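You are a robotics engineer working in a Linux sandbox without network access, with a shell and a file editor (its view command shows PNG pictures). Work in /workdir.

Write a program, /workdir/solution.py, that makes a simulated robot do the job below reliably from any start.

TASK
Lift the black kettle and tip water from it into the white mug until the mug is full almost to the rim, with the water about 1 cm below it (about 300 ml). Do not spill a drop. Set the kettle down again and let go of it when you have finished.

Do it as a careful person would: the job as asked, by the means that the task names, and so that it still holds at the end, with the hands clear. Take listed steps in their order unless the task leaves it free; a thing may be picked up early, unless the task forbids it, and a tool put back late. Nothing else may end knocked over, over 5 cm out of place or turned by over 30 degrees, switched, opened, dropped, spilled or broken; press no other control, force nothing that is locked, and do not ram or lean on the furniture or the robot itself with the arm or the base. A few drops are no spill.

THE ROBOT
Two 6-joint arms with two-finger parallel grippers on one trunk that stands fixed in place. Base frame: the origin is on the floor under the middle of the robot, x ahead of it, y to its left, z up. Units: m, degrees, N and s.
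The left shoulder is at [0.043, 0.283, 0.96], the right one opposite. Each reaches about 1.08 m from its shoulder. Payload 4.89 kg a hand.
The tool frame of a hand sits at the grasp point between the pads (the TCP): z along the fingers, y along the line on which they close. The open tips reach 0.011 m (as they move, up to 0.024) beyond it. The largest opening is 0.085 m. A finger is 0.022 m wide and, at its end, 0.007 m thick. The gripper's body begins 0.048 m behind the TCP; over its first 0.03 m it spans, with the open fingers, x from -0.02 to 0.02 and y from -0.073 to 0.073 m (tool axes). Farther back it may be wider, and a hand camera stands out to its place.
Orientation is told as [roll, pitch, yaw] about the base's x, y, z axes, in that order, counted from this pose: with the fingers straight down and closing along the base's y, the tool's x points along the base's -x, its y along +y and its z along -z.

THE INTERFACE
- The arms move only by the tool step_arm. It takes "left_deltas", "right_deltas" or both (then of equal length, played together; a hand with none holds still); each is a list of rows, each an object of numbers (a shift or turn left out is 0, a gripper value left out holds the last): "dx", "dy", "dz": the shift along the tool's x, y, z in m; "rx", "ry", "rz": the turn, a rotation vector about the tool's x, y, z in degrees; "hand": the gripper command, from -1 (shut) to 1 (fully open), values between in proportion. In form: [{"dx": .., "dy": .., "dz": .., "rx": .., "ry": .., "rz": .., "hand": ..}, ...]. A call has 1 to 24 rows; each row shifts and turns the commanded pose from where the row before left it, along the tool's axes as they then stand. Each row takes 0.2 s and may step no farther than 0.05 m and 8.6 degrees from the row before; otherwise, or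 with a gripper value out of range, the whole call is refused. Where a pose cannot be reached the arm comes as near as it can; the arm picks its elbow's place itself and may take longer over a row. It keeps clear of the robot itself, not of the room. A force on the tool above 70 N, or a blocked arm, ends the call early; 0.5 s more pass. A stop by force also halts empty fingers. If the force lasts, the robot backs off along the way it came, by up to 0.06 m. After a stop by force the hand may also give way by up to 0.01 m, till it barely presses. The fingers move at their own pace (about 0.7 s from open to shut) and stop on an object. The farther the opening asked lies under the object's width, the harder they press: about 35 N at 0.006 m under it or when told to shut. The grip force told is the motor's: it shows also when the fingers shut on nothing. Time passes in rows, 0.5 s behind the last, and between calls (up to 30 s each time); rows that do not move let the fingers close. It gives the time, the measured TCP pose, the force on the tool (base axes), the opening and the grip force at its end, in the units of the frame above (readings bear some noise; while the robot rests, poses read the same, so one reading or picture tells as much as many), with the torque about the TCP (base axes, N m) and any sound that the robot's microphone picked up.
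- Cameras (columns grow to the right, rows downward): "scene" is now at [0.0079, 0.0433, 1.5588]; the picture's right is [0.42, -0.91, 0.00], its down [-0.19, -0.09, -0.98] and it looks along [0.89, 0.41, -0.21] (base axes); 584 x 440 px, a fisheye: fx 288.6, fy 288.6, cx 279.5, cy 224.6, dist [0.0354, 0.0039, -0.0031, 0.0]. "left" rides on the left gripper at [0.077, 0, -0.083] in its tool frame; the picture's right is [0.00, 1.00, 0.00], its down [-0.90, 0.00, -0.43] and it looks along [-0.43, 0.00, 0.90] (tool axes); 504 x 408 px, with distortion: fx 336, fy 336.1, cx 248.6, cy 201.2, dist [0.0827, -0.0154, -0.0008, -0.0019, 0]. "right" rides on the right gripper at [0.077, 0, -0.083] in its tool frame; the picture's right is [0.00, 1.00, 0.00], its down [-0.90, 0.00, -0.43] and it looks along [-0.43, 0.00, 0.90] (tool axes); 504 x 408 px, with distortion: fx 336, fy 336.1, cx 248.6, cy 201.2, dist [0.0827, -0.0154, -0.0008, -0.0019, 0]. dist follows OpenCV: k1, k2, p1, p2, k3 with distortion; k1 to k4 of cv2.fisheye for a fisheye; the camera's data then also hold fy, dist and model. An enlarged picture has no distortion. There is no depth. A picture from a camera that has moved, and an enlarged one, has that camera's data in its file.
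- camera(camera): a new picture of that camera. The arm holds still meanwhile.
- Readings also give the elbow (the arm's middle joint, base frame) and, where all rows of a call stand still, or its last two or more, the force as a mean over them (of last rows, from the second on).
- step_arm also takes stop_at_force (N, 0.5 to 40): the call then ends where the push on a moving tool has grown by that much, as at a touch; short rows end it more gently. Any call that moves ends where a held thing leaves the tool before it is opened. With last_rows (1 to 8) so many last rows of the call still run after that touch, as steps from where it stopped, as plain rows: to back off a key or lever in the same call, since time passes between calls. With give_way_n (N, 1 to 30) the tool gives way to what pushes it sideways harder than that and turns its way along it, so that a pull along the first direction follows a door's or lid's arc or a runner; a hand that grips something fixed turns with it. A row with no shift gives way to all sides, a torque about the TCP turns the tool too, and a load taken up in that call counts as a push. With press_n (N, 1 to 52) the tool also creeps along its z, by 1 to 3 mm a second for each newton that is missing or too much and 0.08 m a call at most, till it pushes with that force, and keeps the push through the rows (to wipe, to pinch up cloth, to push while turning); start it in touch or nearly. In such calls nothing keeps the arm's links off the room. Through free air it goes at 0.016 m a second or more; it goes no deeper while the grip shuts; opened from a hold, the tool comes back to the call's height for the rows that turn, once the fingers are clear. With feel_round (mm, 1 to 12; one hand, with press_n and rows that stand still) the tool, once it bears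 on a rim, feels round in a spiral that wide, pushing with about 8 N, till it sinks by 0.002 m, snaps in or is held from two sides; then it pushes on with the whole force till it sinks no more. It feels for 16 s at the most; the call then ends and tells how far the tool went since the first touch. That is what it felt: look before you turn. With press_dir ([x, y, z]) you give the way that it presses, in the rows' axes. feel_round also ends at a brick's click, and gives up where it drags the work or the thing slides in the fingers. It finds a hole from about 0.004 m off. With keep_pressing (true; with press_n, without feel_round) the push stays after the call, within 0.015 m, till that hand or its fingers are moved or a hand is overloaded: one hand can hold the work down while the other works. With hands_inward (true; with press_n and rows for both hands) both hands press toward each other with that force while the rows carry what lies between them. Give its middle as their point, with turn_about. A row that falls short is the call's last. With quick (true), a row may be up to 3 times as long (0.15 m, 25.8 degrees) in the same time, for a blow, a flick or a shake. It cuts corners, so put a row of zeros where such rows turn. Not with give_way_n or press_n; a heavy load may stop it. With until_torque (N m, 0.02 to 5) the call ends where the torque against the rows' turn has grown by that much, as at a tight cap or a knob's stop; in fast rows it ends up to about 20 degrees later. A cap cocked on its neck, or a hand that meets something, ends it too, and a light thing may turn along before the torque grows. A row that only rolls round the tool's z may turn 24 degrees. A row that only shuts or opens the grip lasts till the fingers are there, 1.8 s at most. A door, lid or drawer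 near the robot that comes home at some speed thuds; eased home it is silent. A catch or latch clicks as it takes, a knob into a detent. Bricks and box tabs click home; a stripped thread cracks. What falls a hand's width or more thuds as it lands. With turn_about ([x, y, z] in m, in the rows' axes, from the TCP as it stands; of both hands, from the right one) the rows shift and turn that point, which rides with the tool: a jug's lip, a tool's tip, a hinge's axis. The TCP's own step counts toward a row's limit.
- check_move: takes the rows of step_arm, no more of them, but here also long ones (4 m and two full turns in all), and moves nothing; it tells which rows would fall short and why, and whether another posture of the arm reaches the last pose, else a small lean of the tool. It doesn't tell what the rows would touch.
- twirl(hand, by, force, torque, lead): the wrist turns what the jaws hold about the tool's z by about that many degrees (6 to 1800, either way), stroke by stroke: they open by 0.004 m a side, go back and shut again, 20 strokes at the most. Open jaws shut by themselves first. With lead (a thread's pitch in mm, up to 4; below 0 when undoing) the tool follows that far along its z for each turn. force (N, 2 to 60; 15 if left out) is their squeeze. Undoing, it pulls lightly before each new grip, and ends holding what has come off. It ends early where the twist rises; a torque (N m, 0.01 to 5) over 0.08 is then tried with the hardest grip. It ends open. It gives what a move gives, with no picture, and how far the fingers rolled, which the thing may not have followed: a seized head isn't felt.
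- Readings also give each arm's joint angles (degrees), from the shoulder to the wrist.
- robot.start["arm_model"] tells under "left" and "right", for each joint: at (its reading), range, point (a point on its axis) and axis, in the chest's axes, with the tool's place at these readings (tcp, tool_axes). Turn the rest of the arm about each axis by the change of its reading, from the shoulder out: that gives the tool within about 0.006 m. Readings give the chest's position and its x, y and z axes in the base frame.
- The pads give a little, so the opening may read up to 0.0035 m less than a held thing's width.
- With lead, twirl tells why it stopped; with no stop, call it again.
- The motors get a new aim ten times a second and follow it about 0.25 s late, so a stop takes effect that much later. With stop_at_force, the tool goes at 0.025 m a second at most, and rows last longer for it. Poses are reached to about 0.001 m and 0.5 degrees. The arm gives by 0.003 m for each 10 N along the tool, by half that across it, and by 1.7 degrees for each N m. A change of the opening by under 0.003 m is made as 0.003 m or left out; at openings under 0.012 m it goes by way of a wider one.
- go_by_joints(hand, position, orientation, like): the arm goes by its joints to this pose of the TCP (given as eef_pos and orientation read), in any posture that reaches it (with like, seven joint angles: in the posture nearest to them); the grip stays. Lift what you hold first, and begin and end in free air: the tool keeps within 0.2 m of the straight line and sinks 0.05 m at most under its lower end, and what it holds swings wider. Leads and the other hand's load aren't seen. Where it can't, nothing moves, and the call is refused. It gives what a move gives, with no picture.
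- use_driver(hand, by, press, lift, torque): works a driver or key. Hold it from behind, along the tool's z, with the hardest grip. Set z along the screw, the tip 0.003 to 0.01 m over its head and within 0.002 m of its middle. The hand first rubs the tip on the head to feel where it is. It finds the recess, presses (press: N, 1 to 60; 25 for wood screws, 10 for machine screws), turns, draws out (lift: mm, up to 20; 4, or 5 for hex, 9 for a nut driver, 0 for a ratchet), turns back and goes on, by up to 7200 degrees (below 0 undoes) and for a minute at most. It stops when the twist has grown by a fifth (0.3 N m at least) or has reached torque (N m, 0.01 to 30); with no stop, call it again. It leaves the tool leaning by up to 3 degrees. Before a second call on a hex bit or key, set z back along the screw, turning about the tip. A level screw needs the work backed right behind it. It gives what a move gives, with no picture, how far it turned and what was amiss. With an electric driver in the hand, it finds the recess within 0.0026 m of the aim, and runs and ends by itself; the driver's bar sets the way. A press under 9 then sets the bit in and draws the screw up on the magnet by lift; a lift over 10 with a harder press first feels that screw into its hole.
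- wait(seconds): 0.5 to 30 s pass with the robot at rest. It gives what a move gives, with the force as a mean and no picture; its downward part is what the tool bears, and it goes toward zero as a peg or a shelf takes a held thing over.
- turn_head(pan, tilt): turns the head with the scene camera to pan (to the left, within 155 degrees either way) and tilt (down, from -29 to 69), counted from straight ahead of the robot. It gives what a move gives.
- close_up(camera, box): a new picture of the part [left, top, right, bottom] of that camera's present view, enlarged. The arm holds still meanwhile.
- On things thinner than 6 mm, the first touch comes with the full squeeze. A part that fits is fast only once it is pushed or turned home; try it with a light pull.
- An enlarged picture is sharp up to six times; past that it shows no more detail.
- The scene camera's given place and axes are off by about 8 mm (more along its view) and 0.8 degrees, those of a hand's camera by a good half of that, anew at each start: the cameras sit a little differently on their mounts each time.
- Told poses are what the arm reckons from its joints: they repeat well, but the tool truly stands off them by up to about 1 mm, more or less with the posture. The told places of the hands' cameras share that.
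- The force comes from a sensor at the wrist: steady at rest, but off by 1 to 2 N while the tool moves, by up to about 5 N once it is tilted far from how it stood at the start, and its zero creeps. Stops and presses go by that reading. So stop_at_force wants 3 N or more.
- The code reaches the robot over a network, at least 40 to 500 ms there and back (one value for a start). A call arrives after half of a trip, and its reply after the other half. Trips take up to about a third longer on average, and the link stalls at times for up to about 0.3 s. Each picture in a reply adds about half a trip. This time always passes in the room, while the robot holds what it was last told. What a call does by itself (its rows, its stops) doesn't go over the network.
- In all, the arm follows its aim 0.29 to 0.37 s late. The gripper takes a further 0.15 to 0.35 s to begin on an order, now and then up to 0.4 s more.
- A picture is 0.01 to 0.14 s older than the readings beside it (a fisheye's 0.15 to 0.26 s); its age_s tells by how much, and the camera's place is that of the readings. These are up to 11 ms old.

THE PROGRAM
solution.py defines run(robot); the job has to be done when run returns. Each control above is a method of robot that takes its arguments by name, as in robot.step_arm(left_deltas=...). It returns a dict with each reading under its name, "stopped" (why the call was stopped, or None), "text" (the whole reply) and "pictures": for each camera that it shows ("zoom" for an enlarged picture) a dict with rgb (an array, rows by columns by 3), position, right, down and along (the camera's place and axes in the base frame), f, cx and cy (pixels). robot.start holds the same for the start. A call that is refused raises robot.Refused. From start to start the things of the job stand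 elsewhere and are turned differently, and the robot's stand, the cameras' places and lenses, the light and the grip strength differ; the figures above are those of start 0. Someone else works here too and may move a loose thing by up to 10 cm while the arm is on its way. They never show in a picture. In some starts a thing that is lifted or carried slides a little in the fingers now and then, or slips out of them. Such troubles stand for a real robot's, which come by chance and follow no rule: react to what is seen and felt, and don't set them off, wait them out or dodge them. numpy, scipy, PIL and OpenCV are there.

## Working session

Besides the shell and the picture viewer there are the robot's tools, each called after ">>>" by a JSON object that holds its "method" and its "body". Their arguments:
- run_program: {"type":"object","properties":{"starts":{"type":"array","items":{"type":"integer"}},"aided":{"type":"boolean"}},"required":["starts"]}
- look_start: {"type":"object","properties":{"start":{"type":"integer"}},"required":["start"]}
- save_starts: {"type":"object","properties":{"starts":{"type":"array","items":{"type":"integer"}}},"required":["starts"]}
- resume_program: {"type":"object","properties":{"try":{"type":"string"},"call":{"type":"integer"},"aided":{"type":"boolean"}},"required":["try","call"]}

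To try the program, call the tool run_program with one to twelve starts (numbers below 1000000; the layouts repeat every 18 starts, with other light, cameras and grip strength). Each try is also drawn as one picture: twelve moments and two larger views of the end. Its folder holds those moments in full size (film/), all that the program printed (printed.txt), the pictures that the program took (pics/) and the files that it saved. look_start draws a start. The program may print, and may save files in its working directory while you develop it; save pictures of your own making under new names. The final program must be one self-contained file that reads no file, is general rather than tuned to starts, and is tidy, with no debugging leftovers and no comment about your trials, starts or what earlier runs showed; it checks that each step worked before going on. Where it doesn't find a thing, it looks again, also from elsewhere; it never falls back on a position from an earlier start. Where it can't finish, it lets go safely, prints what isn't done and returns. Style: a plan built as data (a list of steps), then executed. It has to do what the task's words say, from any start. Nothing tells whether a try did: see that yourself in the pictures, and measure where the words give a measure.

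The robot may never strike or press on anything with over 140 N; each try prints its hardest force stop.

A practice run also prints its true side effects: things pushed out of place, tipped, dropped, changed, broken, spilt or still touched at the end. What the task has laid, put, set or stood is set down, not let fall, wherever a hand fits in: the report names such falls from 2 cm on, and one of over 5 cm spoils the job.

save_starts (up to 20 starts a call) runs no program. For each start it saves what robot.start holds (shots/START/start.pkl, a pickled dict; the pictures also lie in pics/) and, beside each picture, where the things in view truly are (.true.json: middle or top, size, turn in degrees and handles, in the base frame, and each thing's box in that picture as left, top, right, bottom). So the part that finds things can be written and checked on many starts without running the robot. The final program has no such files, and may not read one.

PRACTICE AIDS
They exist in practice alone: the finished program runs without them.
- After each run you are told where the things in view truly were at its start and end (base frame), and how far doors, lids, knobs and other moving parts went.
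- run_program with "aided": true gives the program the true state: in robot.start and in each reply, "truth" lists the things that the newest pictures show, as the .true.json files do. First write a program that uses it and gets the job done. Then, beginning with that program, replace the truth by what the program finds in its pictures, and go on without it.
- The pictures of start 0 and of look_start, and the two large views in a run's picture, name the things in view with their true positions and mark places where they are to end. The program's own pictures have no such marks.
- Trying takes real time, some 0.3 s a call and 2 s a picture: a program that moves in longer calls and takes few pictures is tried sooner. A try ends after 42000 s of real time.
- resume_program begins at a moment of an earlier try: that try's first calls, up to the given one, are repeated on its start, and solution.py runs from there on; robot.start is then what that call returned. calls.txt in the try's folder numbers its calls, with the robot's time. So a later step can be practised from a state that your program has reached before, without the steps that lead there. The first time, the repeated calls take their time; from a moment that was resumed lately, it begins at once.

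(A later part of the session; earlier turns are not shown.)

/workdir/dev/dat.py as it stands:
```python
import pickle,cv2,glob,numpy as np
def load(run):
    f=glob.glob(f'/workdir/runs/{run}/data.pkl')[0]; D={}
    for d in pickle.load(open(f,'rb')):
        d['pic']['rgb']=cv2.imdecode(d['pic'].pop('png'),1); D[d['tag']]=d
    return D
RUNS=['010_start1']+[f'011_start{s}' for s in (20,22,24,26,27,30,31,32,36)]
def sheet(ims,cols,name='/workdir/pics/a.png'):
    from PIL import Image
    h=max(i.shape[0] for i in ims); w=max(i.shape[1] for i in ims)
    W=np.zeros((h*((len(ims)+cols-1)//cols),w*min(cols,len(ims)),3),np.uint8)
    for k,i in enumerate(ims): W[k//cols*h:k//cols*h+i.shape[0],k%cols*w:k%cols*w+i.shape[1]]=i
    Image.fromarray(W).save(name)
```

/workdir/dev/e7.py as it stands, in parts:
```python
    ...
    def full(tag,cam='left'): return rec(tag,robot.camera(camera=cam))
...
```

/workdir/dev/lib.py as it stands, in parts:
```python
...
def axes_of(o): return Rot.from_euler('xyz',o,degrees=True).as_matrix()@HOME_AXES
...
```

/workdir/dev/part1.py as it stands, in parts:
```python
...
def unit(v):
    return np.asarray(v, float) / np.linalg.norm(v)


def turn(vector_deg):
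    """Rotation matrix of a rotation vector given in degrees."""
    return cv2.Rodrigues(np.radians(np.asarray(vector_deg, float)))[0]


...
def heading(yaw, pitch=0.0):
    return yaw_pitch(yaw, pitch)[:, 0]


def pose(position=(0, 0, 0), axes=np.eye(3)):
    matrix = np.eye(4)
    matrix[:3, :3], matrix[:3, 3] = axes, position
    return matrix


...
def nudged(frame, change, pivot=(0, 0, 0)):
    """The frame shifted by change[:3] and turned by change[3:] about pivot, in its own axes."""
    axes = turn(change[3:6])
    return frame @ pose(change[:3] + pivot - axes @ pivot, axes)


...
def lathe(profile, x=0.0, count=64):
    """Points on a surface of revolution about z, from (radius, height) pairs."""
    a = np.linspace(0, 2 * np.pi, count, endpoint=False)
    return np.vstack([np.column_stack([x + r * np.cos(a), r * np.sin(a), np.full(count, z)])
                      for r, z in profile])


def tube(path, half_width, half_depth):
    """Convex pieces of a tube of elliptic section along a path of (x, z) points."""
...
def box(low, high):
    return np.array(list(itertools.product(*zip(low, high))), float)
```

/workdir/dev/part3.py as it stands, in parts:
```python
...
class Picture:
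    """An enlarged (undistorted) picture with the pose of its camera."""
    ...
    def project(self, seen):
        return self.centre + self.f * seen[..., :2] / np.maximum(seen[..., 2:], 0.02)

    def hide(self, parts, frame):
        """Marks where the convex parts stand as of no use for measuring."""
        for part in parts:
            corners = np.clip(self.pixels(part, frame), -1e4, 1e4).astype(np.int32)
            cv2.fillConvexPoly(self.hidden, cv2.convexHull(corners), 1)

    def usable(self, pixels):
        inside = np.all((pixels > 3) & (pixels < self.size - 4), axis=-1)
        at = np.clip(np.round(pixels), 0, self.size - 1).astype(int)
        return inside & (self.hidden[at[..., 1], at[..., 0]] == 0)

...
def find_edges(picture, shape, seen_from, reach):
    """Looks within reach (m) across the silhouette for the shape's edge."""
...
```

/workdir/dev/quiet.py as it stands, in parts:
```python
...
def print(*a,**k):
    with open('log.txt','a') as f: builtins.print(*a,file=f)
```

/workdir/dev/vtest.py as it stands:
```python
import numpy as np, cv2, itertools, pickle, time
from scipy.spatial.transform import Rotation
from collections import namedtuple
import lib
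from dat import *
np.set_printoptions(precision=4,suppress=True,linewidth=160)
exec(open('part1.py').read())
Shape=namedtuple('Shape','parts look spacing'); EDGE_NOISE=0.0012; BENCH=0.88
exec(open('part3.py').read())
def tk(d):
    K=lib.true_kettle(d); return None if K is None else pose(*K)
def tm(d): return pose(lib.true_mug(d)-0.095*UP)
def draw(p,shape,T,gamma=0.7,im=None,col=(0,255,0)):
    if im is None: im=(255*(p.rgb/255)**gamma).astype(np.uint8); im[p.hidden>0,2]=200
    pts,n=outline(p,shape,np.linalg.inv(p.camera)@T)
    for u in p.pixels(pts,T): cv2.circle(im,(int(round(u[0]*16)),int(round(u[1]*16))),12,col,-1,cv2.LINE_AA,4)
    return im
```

```bash
cd /workdir/dev; cat > cal.py <<'EOF'
exec(open('vtest.py').read())
Shape=namedtuple('Shape','parts look spacing cover facing',defaults=((),None))
def tool(d,h): return pose(d['read'][h+'_eef_pos'],lib.axes_of(d['read'][h+'_orientation']))
FING=[box([-0.012,0.042,-0.05],[0.012,0.06,0.0115]),box([-0.012,-0.06,-0.05],[0.012,-0.042,0.0115]),box([-0.015,0.045,-0.07],[0.015,0.075,-0.015]),box([-0.015,-0.075,-0.07],[0.015,-0.045,-0.015])]
RIGHT=[box([-0.014,-0.03,-0.03],[0.014,0.03,0.024]),box([-0.022,-0.06,-0.10],[0.022,0.06,-0.025]),lathe([(0.048,-0.29),(0.048,-0.08)],count=12),box([0.03,-0.03,-0.125],[0.11,0.03,-0.07])]
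G0=dict(b0=0.070,b1=0.076,b2=0.078,b3=0.0605,l0=0.062,l1=0.060,lz1=0.202,lz2=0.2075,lz3=0.210,kx=0.013,kr=0.012,kz0=0.218,kz1=0.227,
 hx0=-0.098,hz0=0.1805,hx1=-0.112,hz1=0.174,hx2=-0.1205,hx3=-0.122,hx4=-0.124,hx5=-0.126,hx6=-0.122,hx7=-0.112,hz7=0.050,hz8=0.0455,hz9=0.041,hw=0.0112,hd=0.012,
 s0=0.098,s1=0.125,sw=0.013,sz0=0.019,sz1=0.026,ga=0.0,gw=0.0048,gz=0.144,spz=0.158,spx=0.076,
 m0=0.034,m1=0.0385,m2=0.039,m3=0.038,mi=0.0355,B0=0.088,B1=0.0895,B2=0.088,Bz=0.023)
def build(g):
    g=namedtuple('G',g)(**g)
    body=lathe([(g.b0,0),(g.b1,0.006),(g.b2,0.025),(g.b3,0.193)])
    lid=lathe([(g.l0,0.198),(g.l1,g.lz1),(0.04,g.lz2),(0.015,g.lz3)]); lid[:,0]=np.minimum(lid[:,0],0.042)
    spout=np.array([[g.spx,0.004,0.192],[g.spx,-0.004,0.192],[0.052,0.030,0.192],[0.052,-0.030,0.192],[0.064,0,g.spz]])
    knob=lathe([(g.kr*0.8,g.kz0),(g.kr,g.kz0+0.003),(g.kr,g.kz1-0.003),(g.kr*0.7,g.kz1)],x=g.kx,count=24)
    paddle=box([g.s0,-g.sw,g.sz0],[g.s1,g.sw,g.sz1])@turn([0,0,120]).T
    lever=box([0.07,-0.006,0.018],[0.1,0.006,0.026])@turn([0,0,120]).T
    h=tube([(-0.06,0.179),(-0.08,0.180),(g.hx0,g.hz0),(g.hx1,g.hz1),(g.hx2,0.162),(g.hx3,0.148),(g.hx4,0.11),(g.hx5,0.076),(g.hx6,0.060),(g.hx7,g.hz7),(-0.098,g.hz8),(-0.075,g.hz9)],g.hw,g.hd)
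    rim=np.vstack([lathe([(0.064,0.191),(0.064,0.197)]),[[0.081,0,0.191],[0.081,0,0.198]]])
    hinge=box([-0.068,-0.018,0.193],[-0.056,0.018,0.206])
    stem=lathe([(0.006,0.205),(0.006,0.22)],x=g.kx,count=12)
    az=78+g.ga*800
    gauge=np.array([(0.0759,-g.gw,0.048),(0.0759,g.gw,0.048),(0.0665,g.gw,g.gz-0.005),(0.0665,-g.gw,g.gz-0.005),(0.066,0.002,g.gz),(0.066,-0.002,g.gz)])@turn([0,0,az]).T
    gcover=box([0.07,-0.01,0.04],[0.08,0.01,0.052])@turn([0,0,az]).T
    K=[Shape([body,lid,spout,knob,paddle]+h,'black',0.004,[rim,hinge,lever,stem]),Shape([gauge],'white',0.004,[gcover],heading(az))]
    M=[Shape([lathe([(g.m0,0),(g.m1,0.005),(g.m2,0.0935),(g.m3,0.095)])],'white',0.003)]
    B=[Shape([lathe([(g.B0,0),(g.B1,0.003),(g.B1,g.Bz-0.003),(g.B2,g.Bz)])],'black',0.004)]
    return dict(K=K,M=M,B=B)
def outline(picture, shape, seen_from):
    scale = picture.f / seen_from[2, 3]
    points, normals = [], []
    cover = np.zeros(picture.hidden.shape, np.uint8)
    for k,part in enumerate(list(shape.parts)+list(shape.cover)):
        flat = picture.project(place(seen_from, part[:,:3])).astype(np.float32)
        hull = cv2.convexHull(flat, returnPoints=False).ravel()
        cv2.fillConvexPoly(cover, np.round(np.clip(flat[hull], -1e4, 1e4)).astype(np.int32), 1)
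        if k>=len(shape.parts): continue
        loop = np.append(hull, hull[0])
        sides = np.diff(flat[loop], axis=0)
        run = np.append(0, np.cumsum(np.linalg.norm(sides, axis=1)))
        stops = np.arange(0.5, run[-1] / (shape.spacing * scale)) * shape.spacing * scale
        side = sides[np.searchsorted(run, stops).clip(1, len(sides)) - 1]
        points.append(np.column_stack([np.interp(stops, run, c) for c in part[loop].T]))
        normals.append(side[:, ::-1] * [1, -1] / np.linalg.norm(side, axis=1, keepdims=True))
    points, normals = np.vstack(points), np.vstack(normals)
    flat = picture.project(place(seen_from, points[:,:3]))
    beyond = np.clip(np.round(flat + 2.5 * normals), 0, picture.size - 1).astype(int)
    keep = picture.usable(flat) & (cover[beyond[:, 1], beyond[:, 0]] == 0)
    if shape.facing is not None: keep&= (seen_from[:3,:3]@shape.facing)@unit(place(seen_from,shape.parts[0][:,:3].mean(0)))<-0.45
    return points[keep], normals[keep]
_place=place
def place(f,p): return _place(f,np.asarray(p,float)[...,:3])
def mughandle(d):
    t=[t for t in d['truth'] if t['name']=='mug'][0]
    return [box([0.035,-0.009,0.015],[0.079,0.009,0.09])@turn([0,0,t['yaw']]).T]
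def observations(run):
    D=load(run); obs=[]; M=tm(D['scenez']); mh=mughandle(D['scenez']); S=build(G0)
    K0=tk(D['v4k']) if 'v4k' in D else None
    for tag,d in D.items():
        if d['pic'].get('dist') is not None or tag.startswith('scene'): continue
        p=Picture(d['pic']); p.hide(FING,tool(d,'left'))
        if tag.endswith('m'):
            p.hide(mh,M); obs.append((tag,p,'M',M)); continue
        K=tk(d)
        if K is None or len([t for t in d['truth'] if t['name'].startswith('kettle ')])<3: continue
        p.hide(RIGHT,tool(d,'right')); p.hide(S['M'][0].parts+mh,M)
        B=pose([t for t in d['truth'] if t['name']=='kettle base'][0]['centre'][:2]+[0.88]) if any(t['name']=='kettle base' for t in d['truth']) else None
        if B is not None:
            p2=Picture(d['pic']); p2.hidden=p.hidden.copy(); p2.hide(S['K'][0].parts,K); obs.append((tag,p2,'B',B))
        p.hide([lathe([(0.091,0),(0.091,0.024)])],B if B is not None else pose([*K0[:2,3],0.88]))
        if tag!='base': obs.append((tag,p,'K',K))
    return obs
if __name__=='__main__':
    OBS={r:observations(r) for r in RUNS}
    g=dict(G0); keys=list(g); mount={r:np.zeros(6) for r in RUNS}; P=len(keys)
    prior=np.r_[np.full(P,0.002),np.tile([0.004]*3+[0.4]*3,len(RUNS))]
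    for it,reach in enumerate([0.012,0.008,0.005,0.004,0.003,0.002,0.002,0.002,0.002]):
        S=build(g); dS=[build({**g,k:g[k]+1e-5}) for k in keys]
        X={n:[s._replace(parts=[np.hstack([part]+[(d[n][i].parts[j]-part)/1e-5 for d in dS]) for j,part in enumerate(s.parts)]) for i,s in enumerate(S[n])] for n in S}
        J=[];R=[];W=[];info=[]
        for ri,r in enumerate(RUNS):
            for tag,p,n,T in OBS[r]:
                p.camera=nudged(p.told,mount[r]); C=np.linalg.inv(p.camera)@T
                for si,s in enumerate(X[n]):
                    pts,nr,found,st=find_edges(p,s,C,reach)
                    if not len(pts): continue
                    f=lambda C,q: np.sum((p.project(place(C,q))-found)*nr,axis=1)
                    m=f(C,pts); j=np.zeros((len(m),len(prior)))
                    if it>=2:
                        for k in range(P): j[:,k]=(f(C,pts[:,:3]+1e-4*pts[:,3+3*k:6+3*k])-m)/1e-4
                    for k in range(6):
                        e=np.eye(6)[k]*(1e-4 if k<3 else 0.01); j[:,P+6*ri+k]=(f(np.linalg.inv(nudged(p.told,mount[r]+e))@T,pts)-m)/e[k]
                    J.append(j);R.append(m);W.append(st); info.append((r,tag,n,si,len(m),np.mean(st*(abs(m)<0.001)),np.median(abs(m))*1000))
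        J=np.vstack(J)*prior;R=np.concatenate(R);W=np.concatenate(W)
        x=np.r_[[g[k]-G0[k] for k in keys],np.concatenate([mount[r] for r in RUNS])]/prior; step=0*x
        for width in reach*np.array([0.6,0.4,0.4,0.4]):
            w=W/(1+((R+J@step)/width)**2)**2/0.001**2
            step=-np.linalg.solve(J.T@(J*w[:,None])+np.eye(len(x)),J.T@(w*R)+x)
        x=(x+step)*prior
        g={k:G0[k]+x[i] for i,k in enumerate(keys)}; mount={r:x[P+6*i:P+6*i+6] for i,r in enumerate(RUNS)}
        print(it,'med',np.median(abs(R))*1000)
    print({k:round(float(v),4) for k,v in g.items()})
    for r in RUNS: print(r,(mount[r]*[1000,1000,1000,1,1,1]).round(2))
    for n,si in(('K',0),('K',1),('M',0),('B',0)):
        a=np.array([i[4:] for i in info if i[2]==n and i[3]==si]); print(n,si,len(a),np.percentile(a,[10,50,90],axis=0).T.round(2).tolist())
    pickle.dump((g,mount),open('cal.pkl','wb'))
EOF
time python3 cal.py
```

```text
0 med 4.206251528405758
1 med 1.1286039553852305
2 med 1.0475117354348389
3 med 0.44820248037105154
4 med 0.4068864539905977
5 med 0.3965014265607485
6 med 0.3854820753243408
7 med 0.3830180522720032
8 med 0.382492937288233
{'b0': 0.0742, 'b1': 0.0789, 'b2': 0.0776, 'b3': 0.0599, 'l0': 0.0585, 'l1': 0.0558, 'lz1': 0.2028, 'lz2': 0.2064, 'lz3': 0.2083, 'kx': 0.0124, 'kr': 0.0116, 'kz0': 0.2179, 'kz1': 0.227, 'hx0': -0.0998, 'hz0': 0.1807, 'hx1': -0.1116, 'hz1': 0.1752, 'hx2': -0.121, 'hx3': -0.122, 'hx4': -0.1243, 'hx5': -0.1263, 'hx6': -0.1238, 'hx7': -0.1131, 'hz7': 0.0482, 'hz8': 0.0427, 'hz9': 0.0362, 'hw': 0.0111, 'hd': 0.0108, 's0': 0.0975, 's1': 0.1251, 'sw': 0.0116, 'sz0': 0.0209, 'sz1': 0.0254, 'ga': -0.0043, 'gw': 0.0048, 'gz': 0.1426, 'spz': 0.1662, 'spx': 0.0758, 'm0': 0.034, 'm1': 0.0378, 'm2': 0.039, 'm3': 0.0401, 'mi': 0.0355, 'B0': 0.0874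, 'B1': 0.0901, 'B2': 0.0896, 'Bz': 0.0238}
010_start1 [-3.   -4.01 -5.57 -0.2  -0.38 -0.1 ]
011_start20 [ 2.71 -3.53  5.36  0.53 -0.1   0.15]
011_start22 [-0.8  -6.09  0.46 -0.87 -0.21  0.11]
011_start24 [-3.15  6.47  6.02 -0.1   0.09  0.45]
011_start26 [-0.2   3.08 -2.69  0.5  -0.94  0.16]
011_start27 [ 0.89 -1.14  1.98  0.53  0.3   0.19]
011_start30 [-2.82  0.57  1.79  1.15  0.63 -0.22]
011_start31 [-1.01 -3.67  2.02 -0.1  -0.24 -0.02]
011_start32 [-6.54 -4.18  8.01 -0.54 -0.26 -0.04]
011_start36 [-4.81  1.15  7.51  0.44  0.4   0.07]
K 0 84 [[123.6, 190.5, 238.7], [0.66, 0.81, 0.88], [0.27, 0.37, 0.62]]
K 1 75 [[15.0, 24.0, 60.0], [0.96, 1.0, 1.0], [0.14, 0.25, 0.56]]
M 0 58 [[52.8, 83.5, 103.3], [0.25, 0.75, 1.0], [0.16, 0.62, 1.51]]
B 0 91 [[34.0, 76.0, 91.0], [0.61, 0.78, 0.91], [0.22, 0.33, 0.72]]
real	0m17.121s
user	0m17.660s
sys	0m1.003s
```

```bash
cd /workdir/dev; cat > v5.py <<'EOF'
__name__='x'
exec(open('cal.py').read())
g,mount=pickle.load(open('cal.pkl','rb')); S=build(g)
ims=[]
for r,tags in [('010_start1',('v0m','v1m','p1m')),('011_start24',('v0m','v1m','p1m')),('011_start32',('v0m','v3m','p1m'))]:
    for tag,p,n,T in observations(r):
        if tag in tags:
            p.camera=nudged(p.told,mount[r]); im=draw(p,S[n][0],T,gamma=1)
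            pts,nr,found,st=find_edges(p,S[n][0],np.linalg.inv(p.camera)@T,0.003)
            for u,s in zip(found,st): cv2.circle(im,(int(u[0]*16),int(u[1]*16)),16,(int(255*s),0,255-int(255*s)),-1,cv2.LINE_AA,4)
            ims.append(im[::-1,::-1])
sheet(ims,3)
EOF
python3 v5.py
```

```text
(no output)
```

View /workdir/pics/a.png

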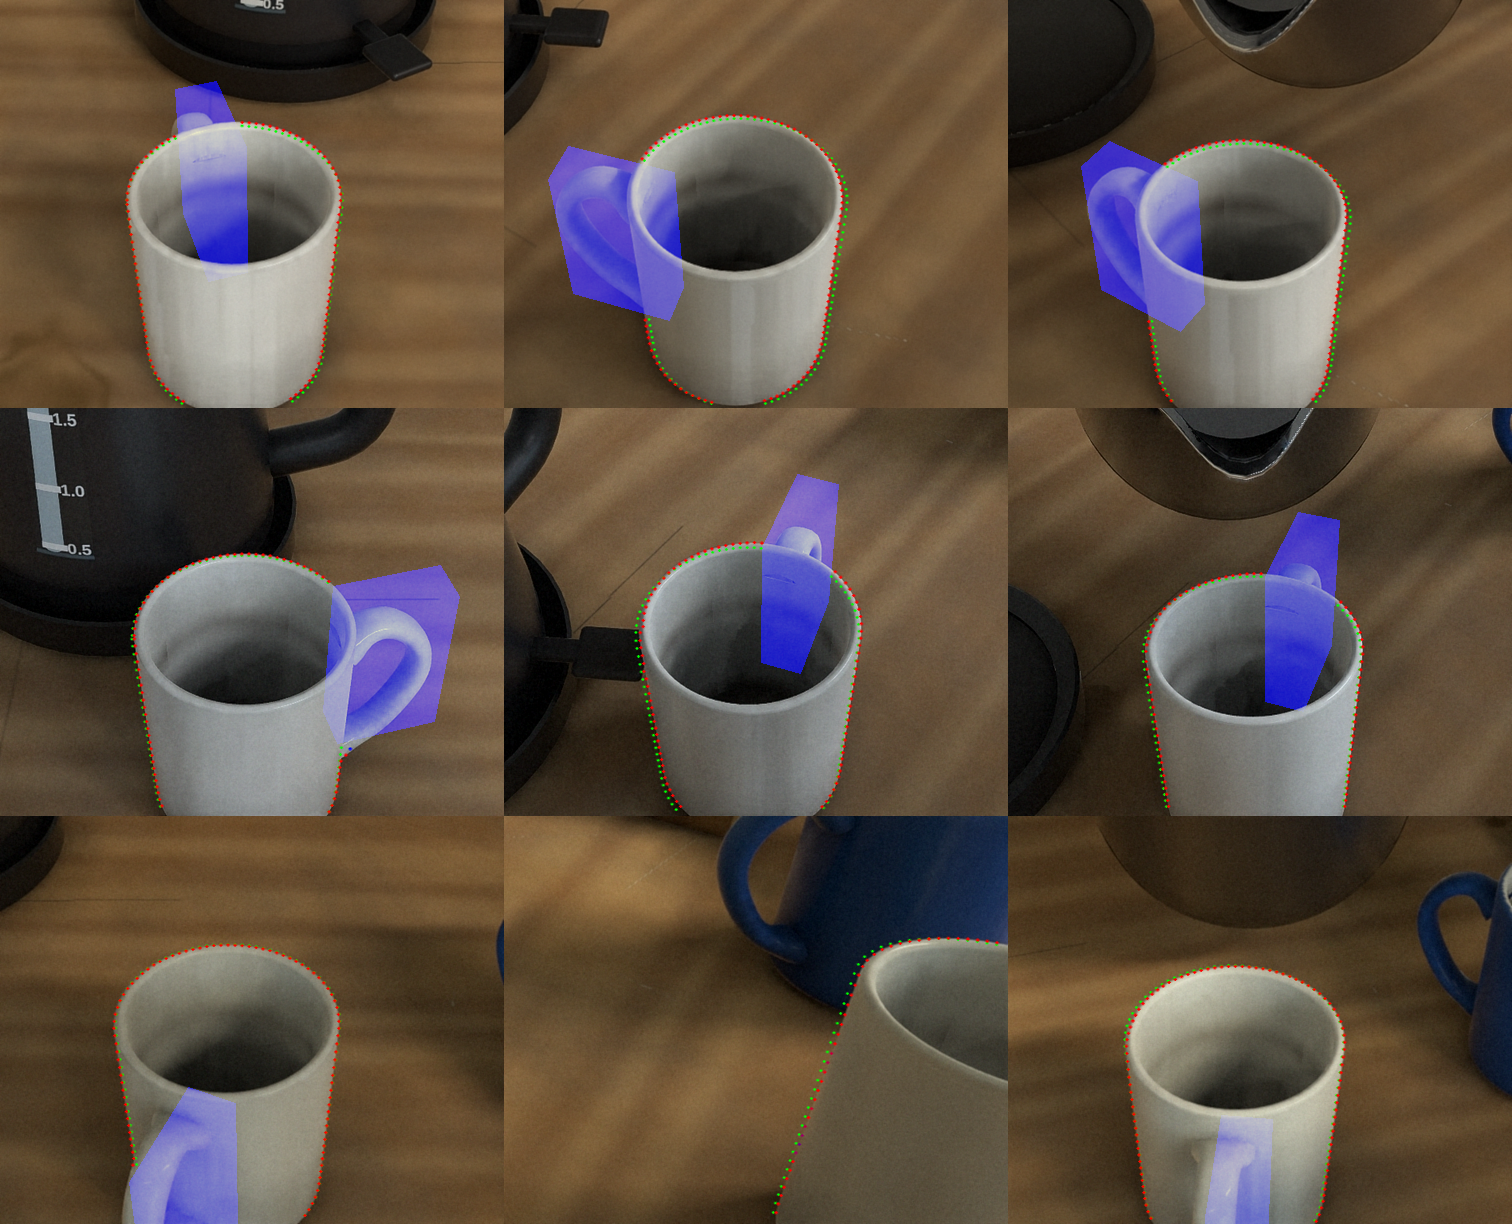

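```bash
cd /workdir/dev; cat > v6.py <<'EOF'
exec(open('vtest.py').read())
ims=[load(r)['scenez']['pic']['rgb'] for r in RUNS[1:]]
print(ims[0].shape)
sheet([cv2.resize(i,None,fx=0.86,fy=0.86,interpolation=cv2.INTER_AREA) for i in ims],3)
EOF
python3 v6.py
```

```text
(584, 584, 3)
```

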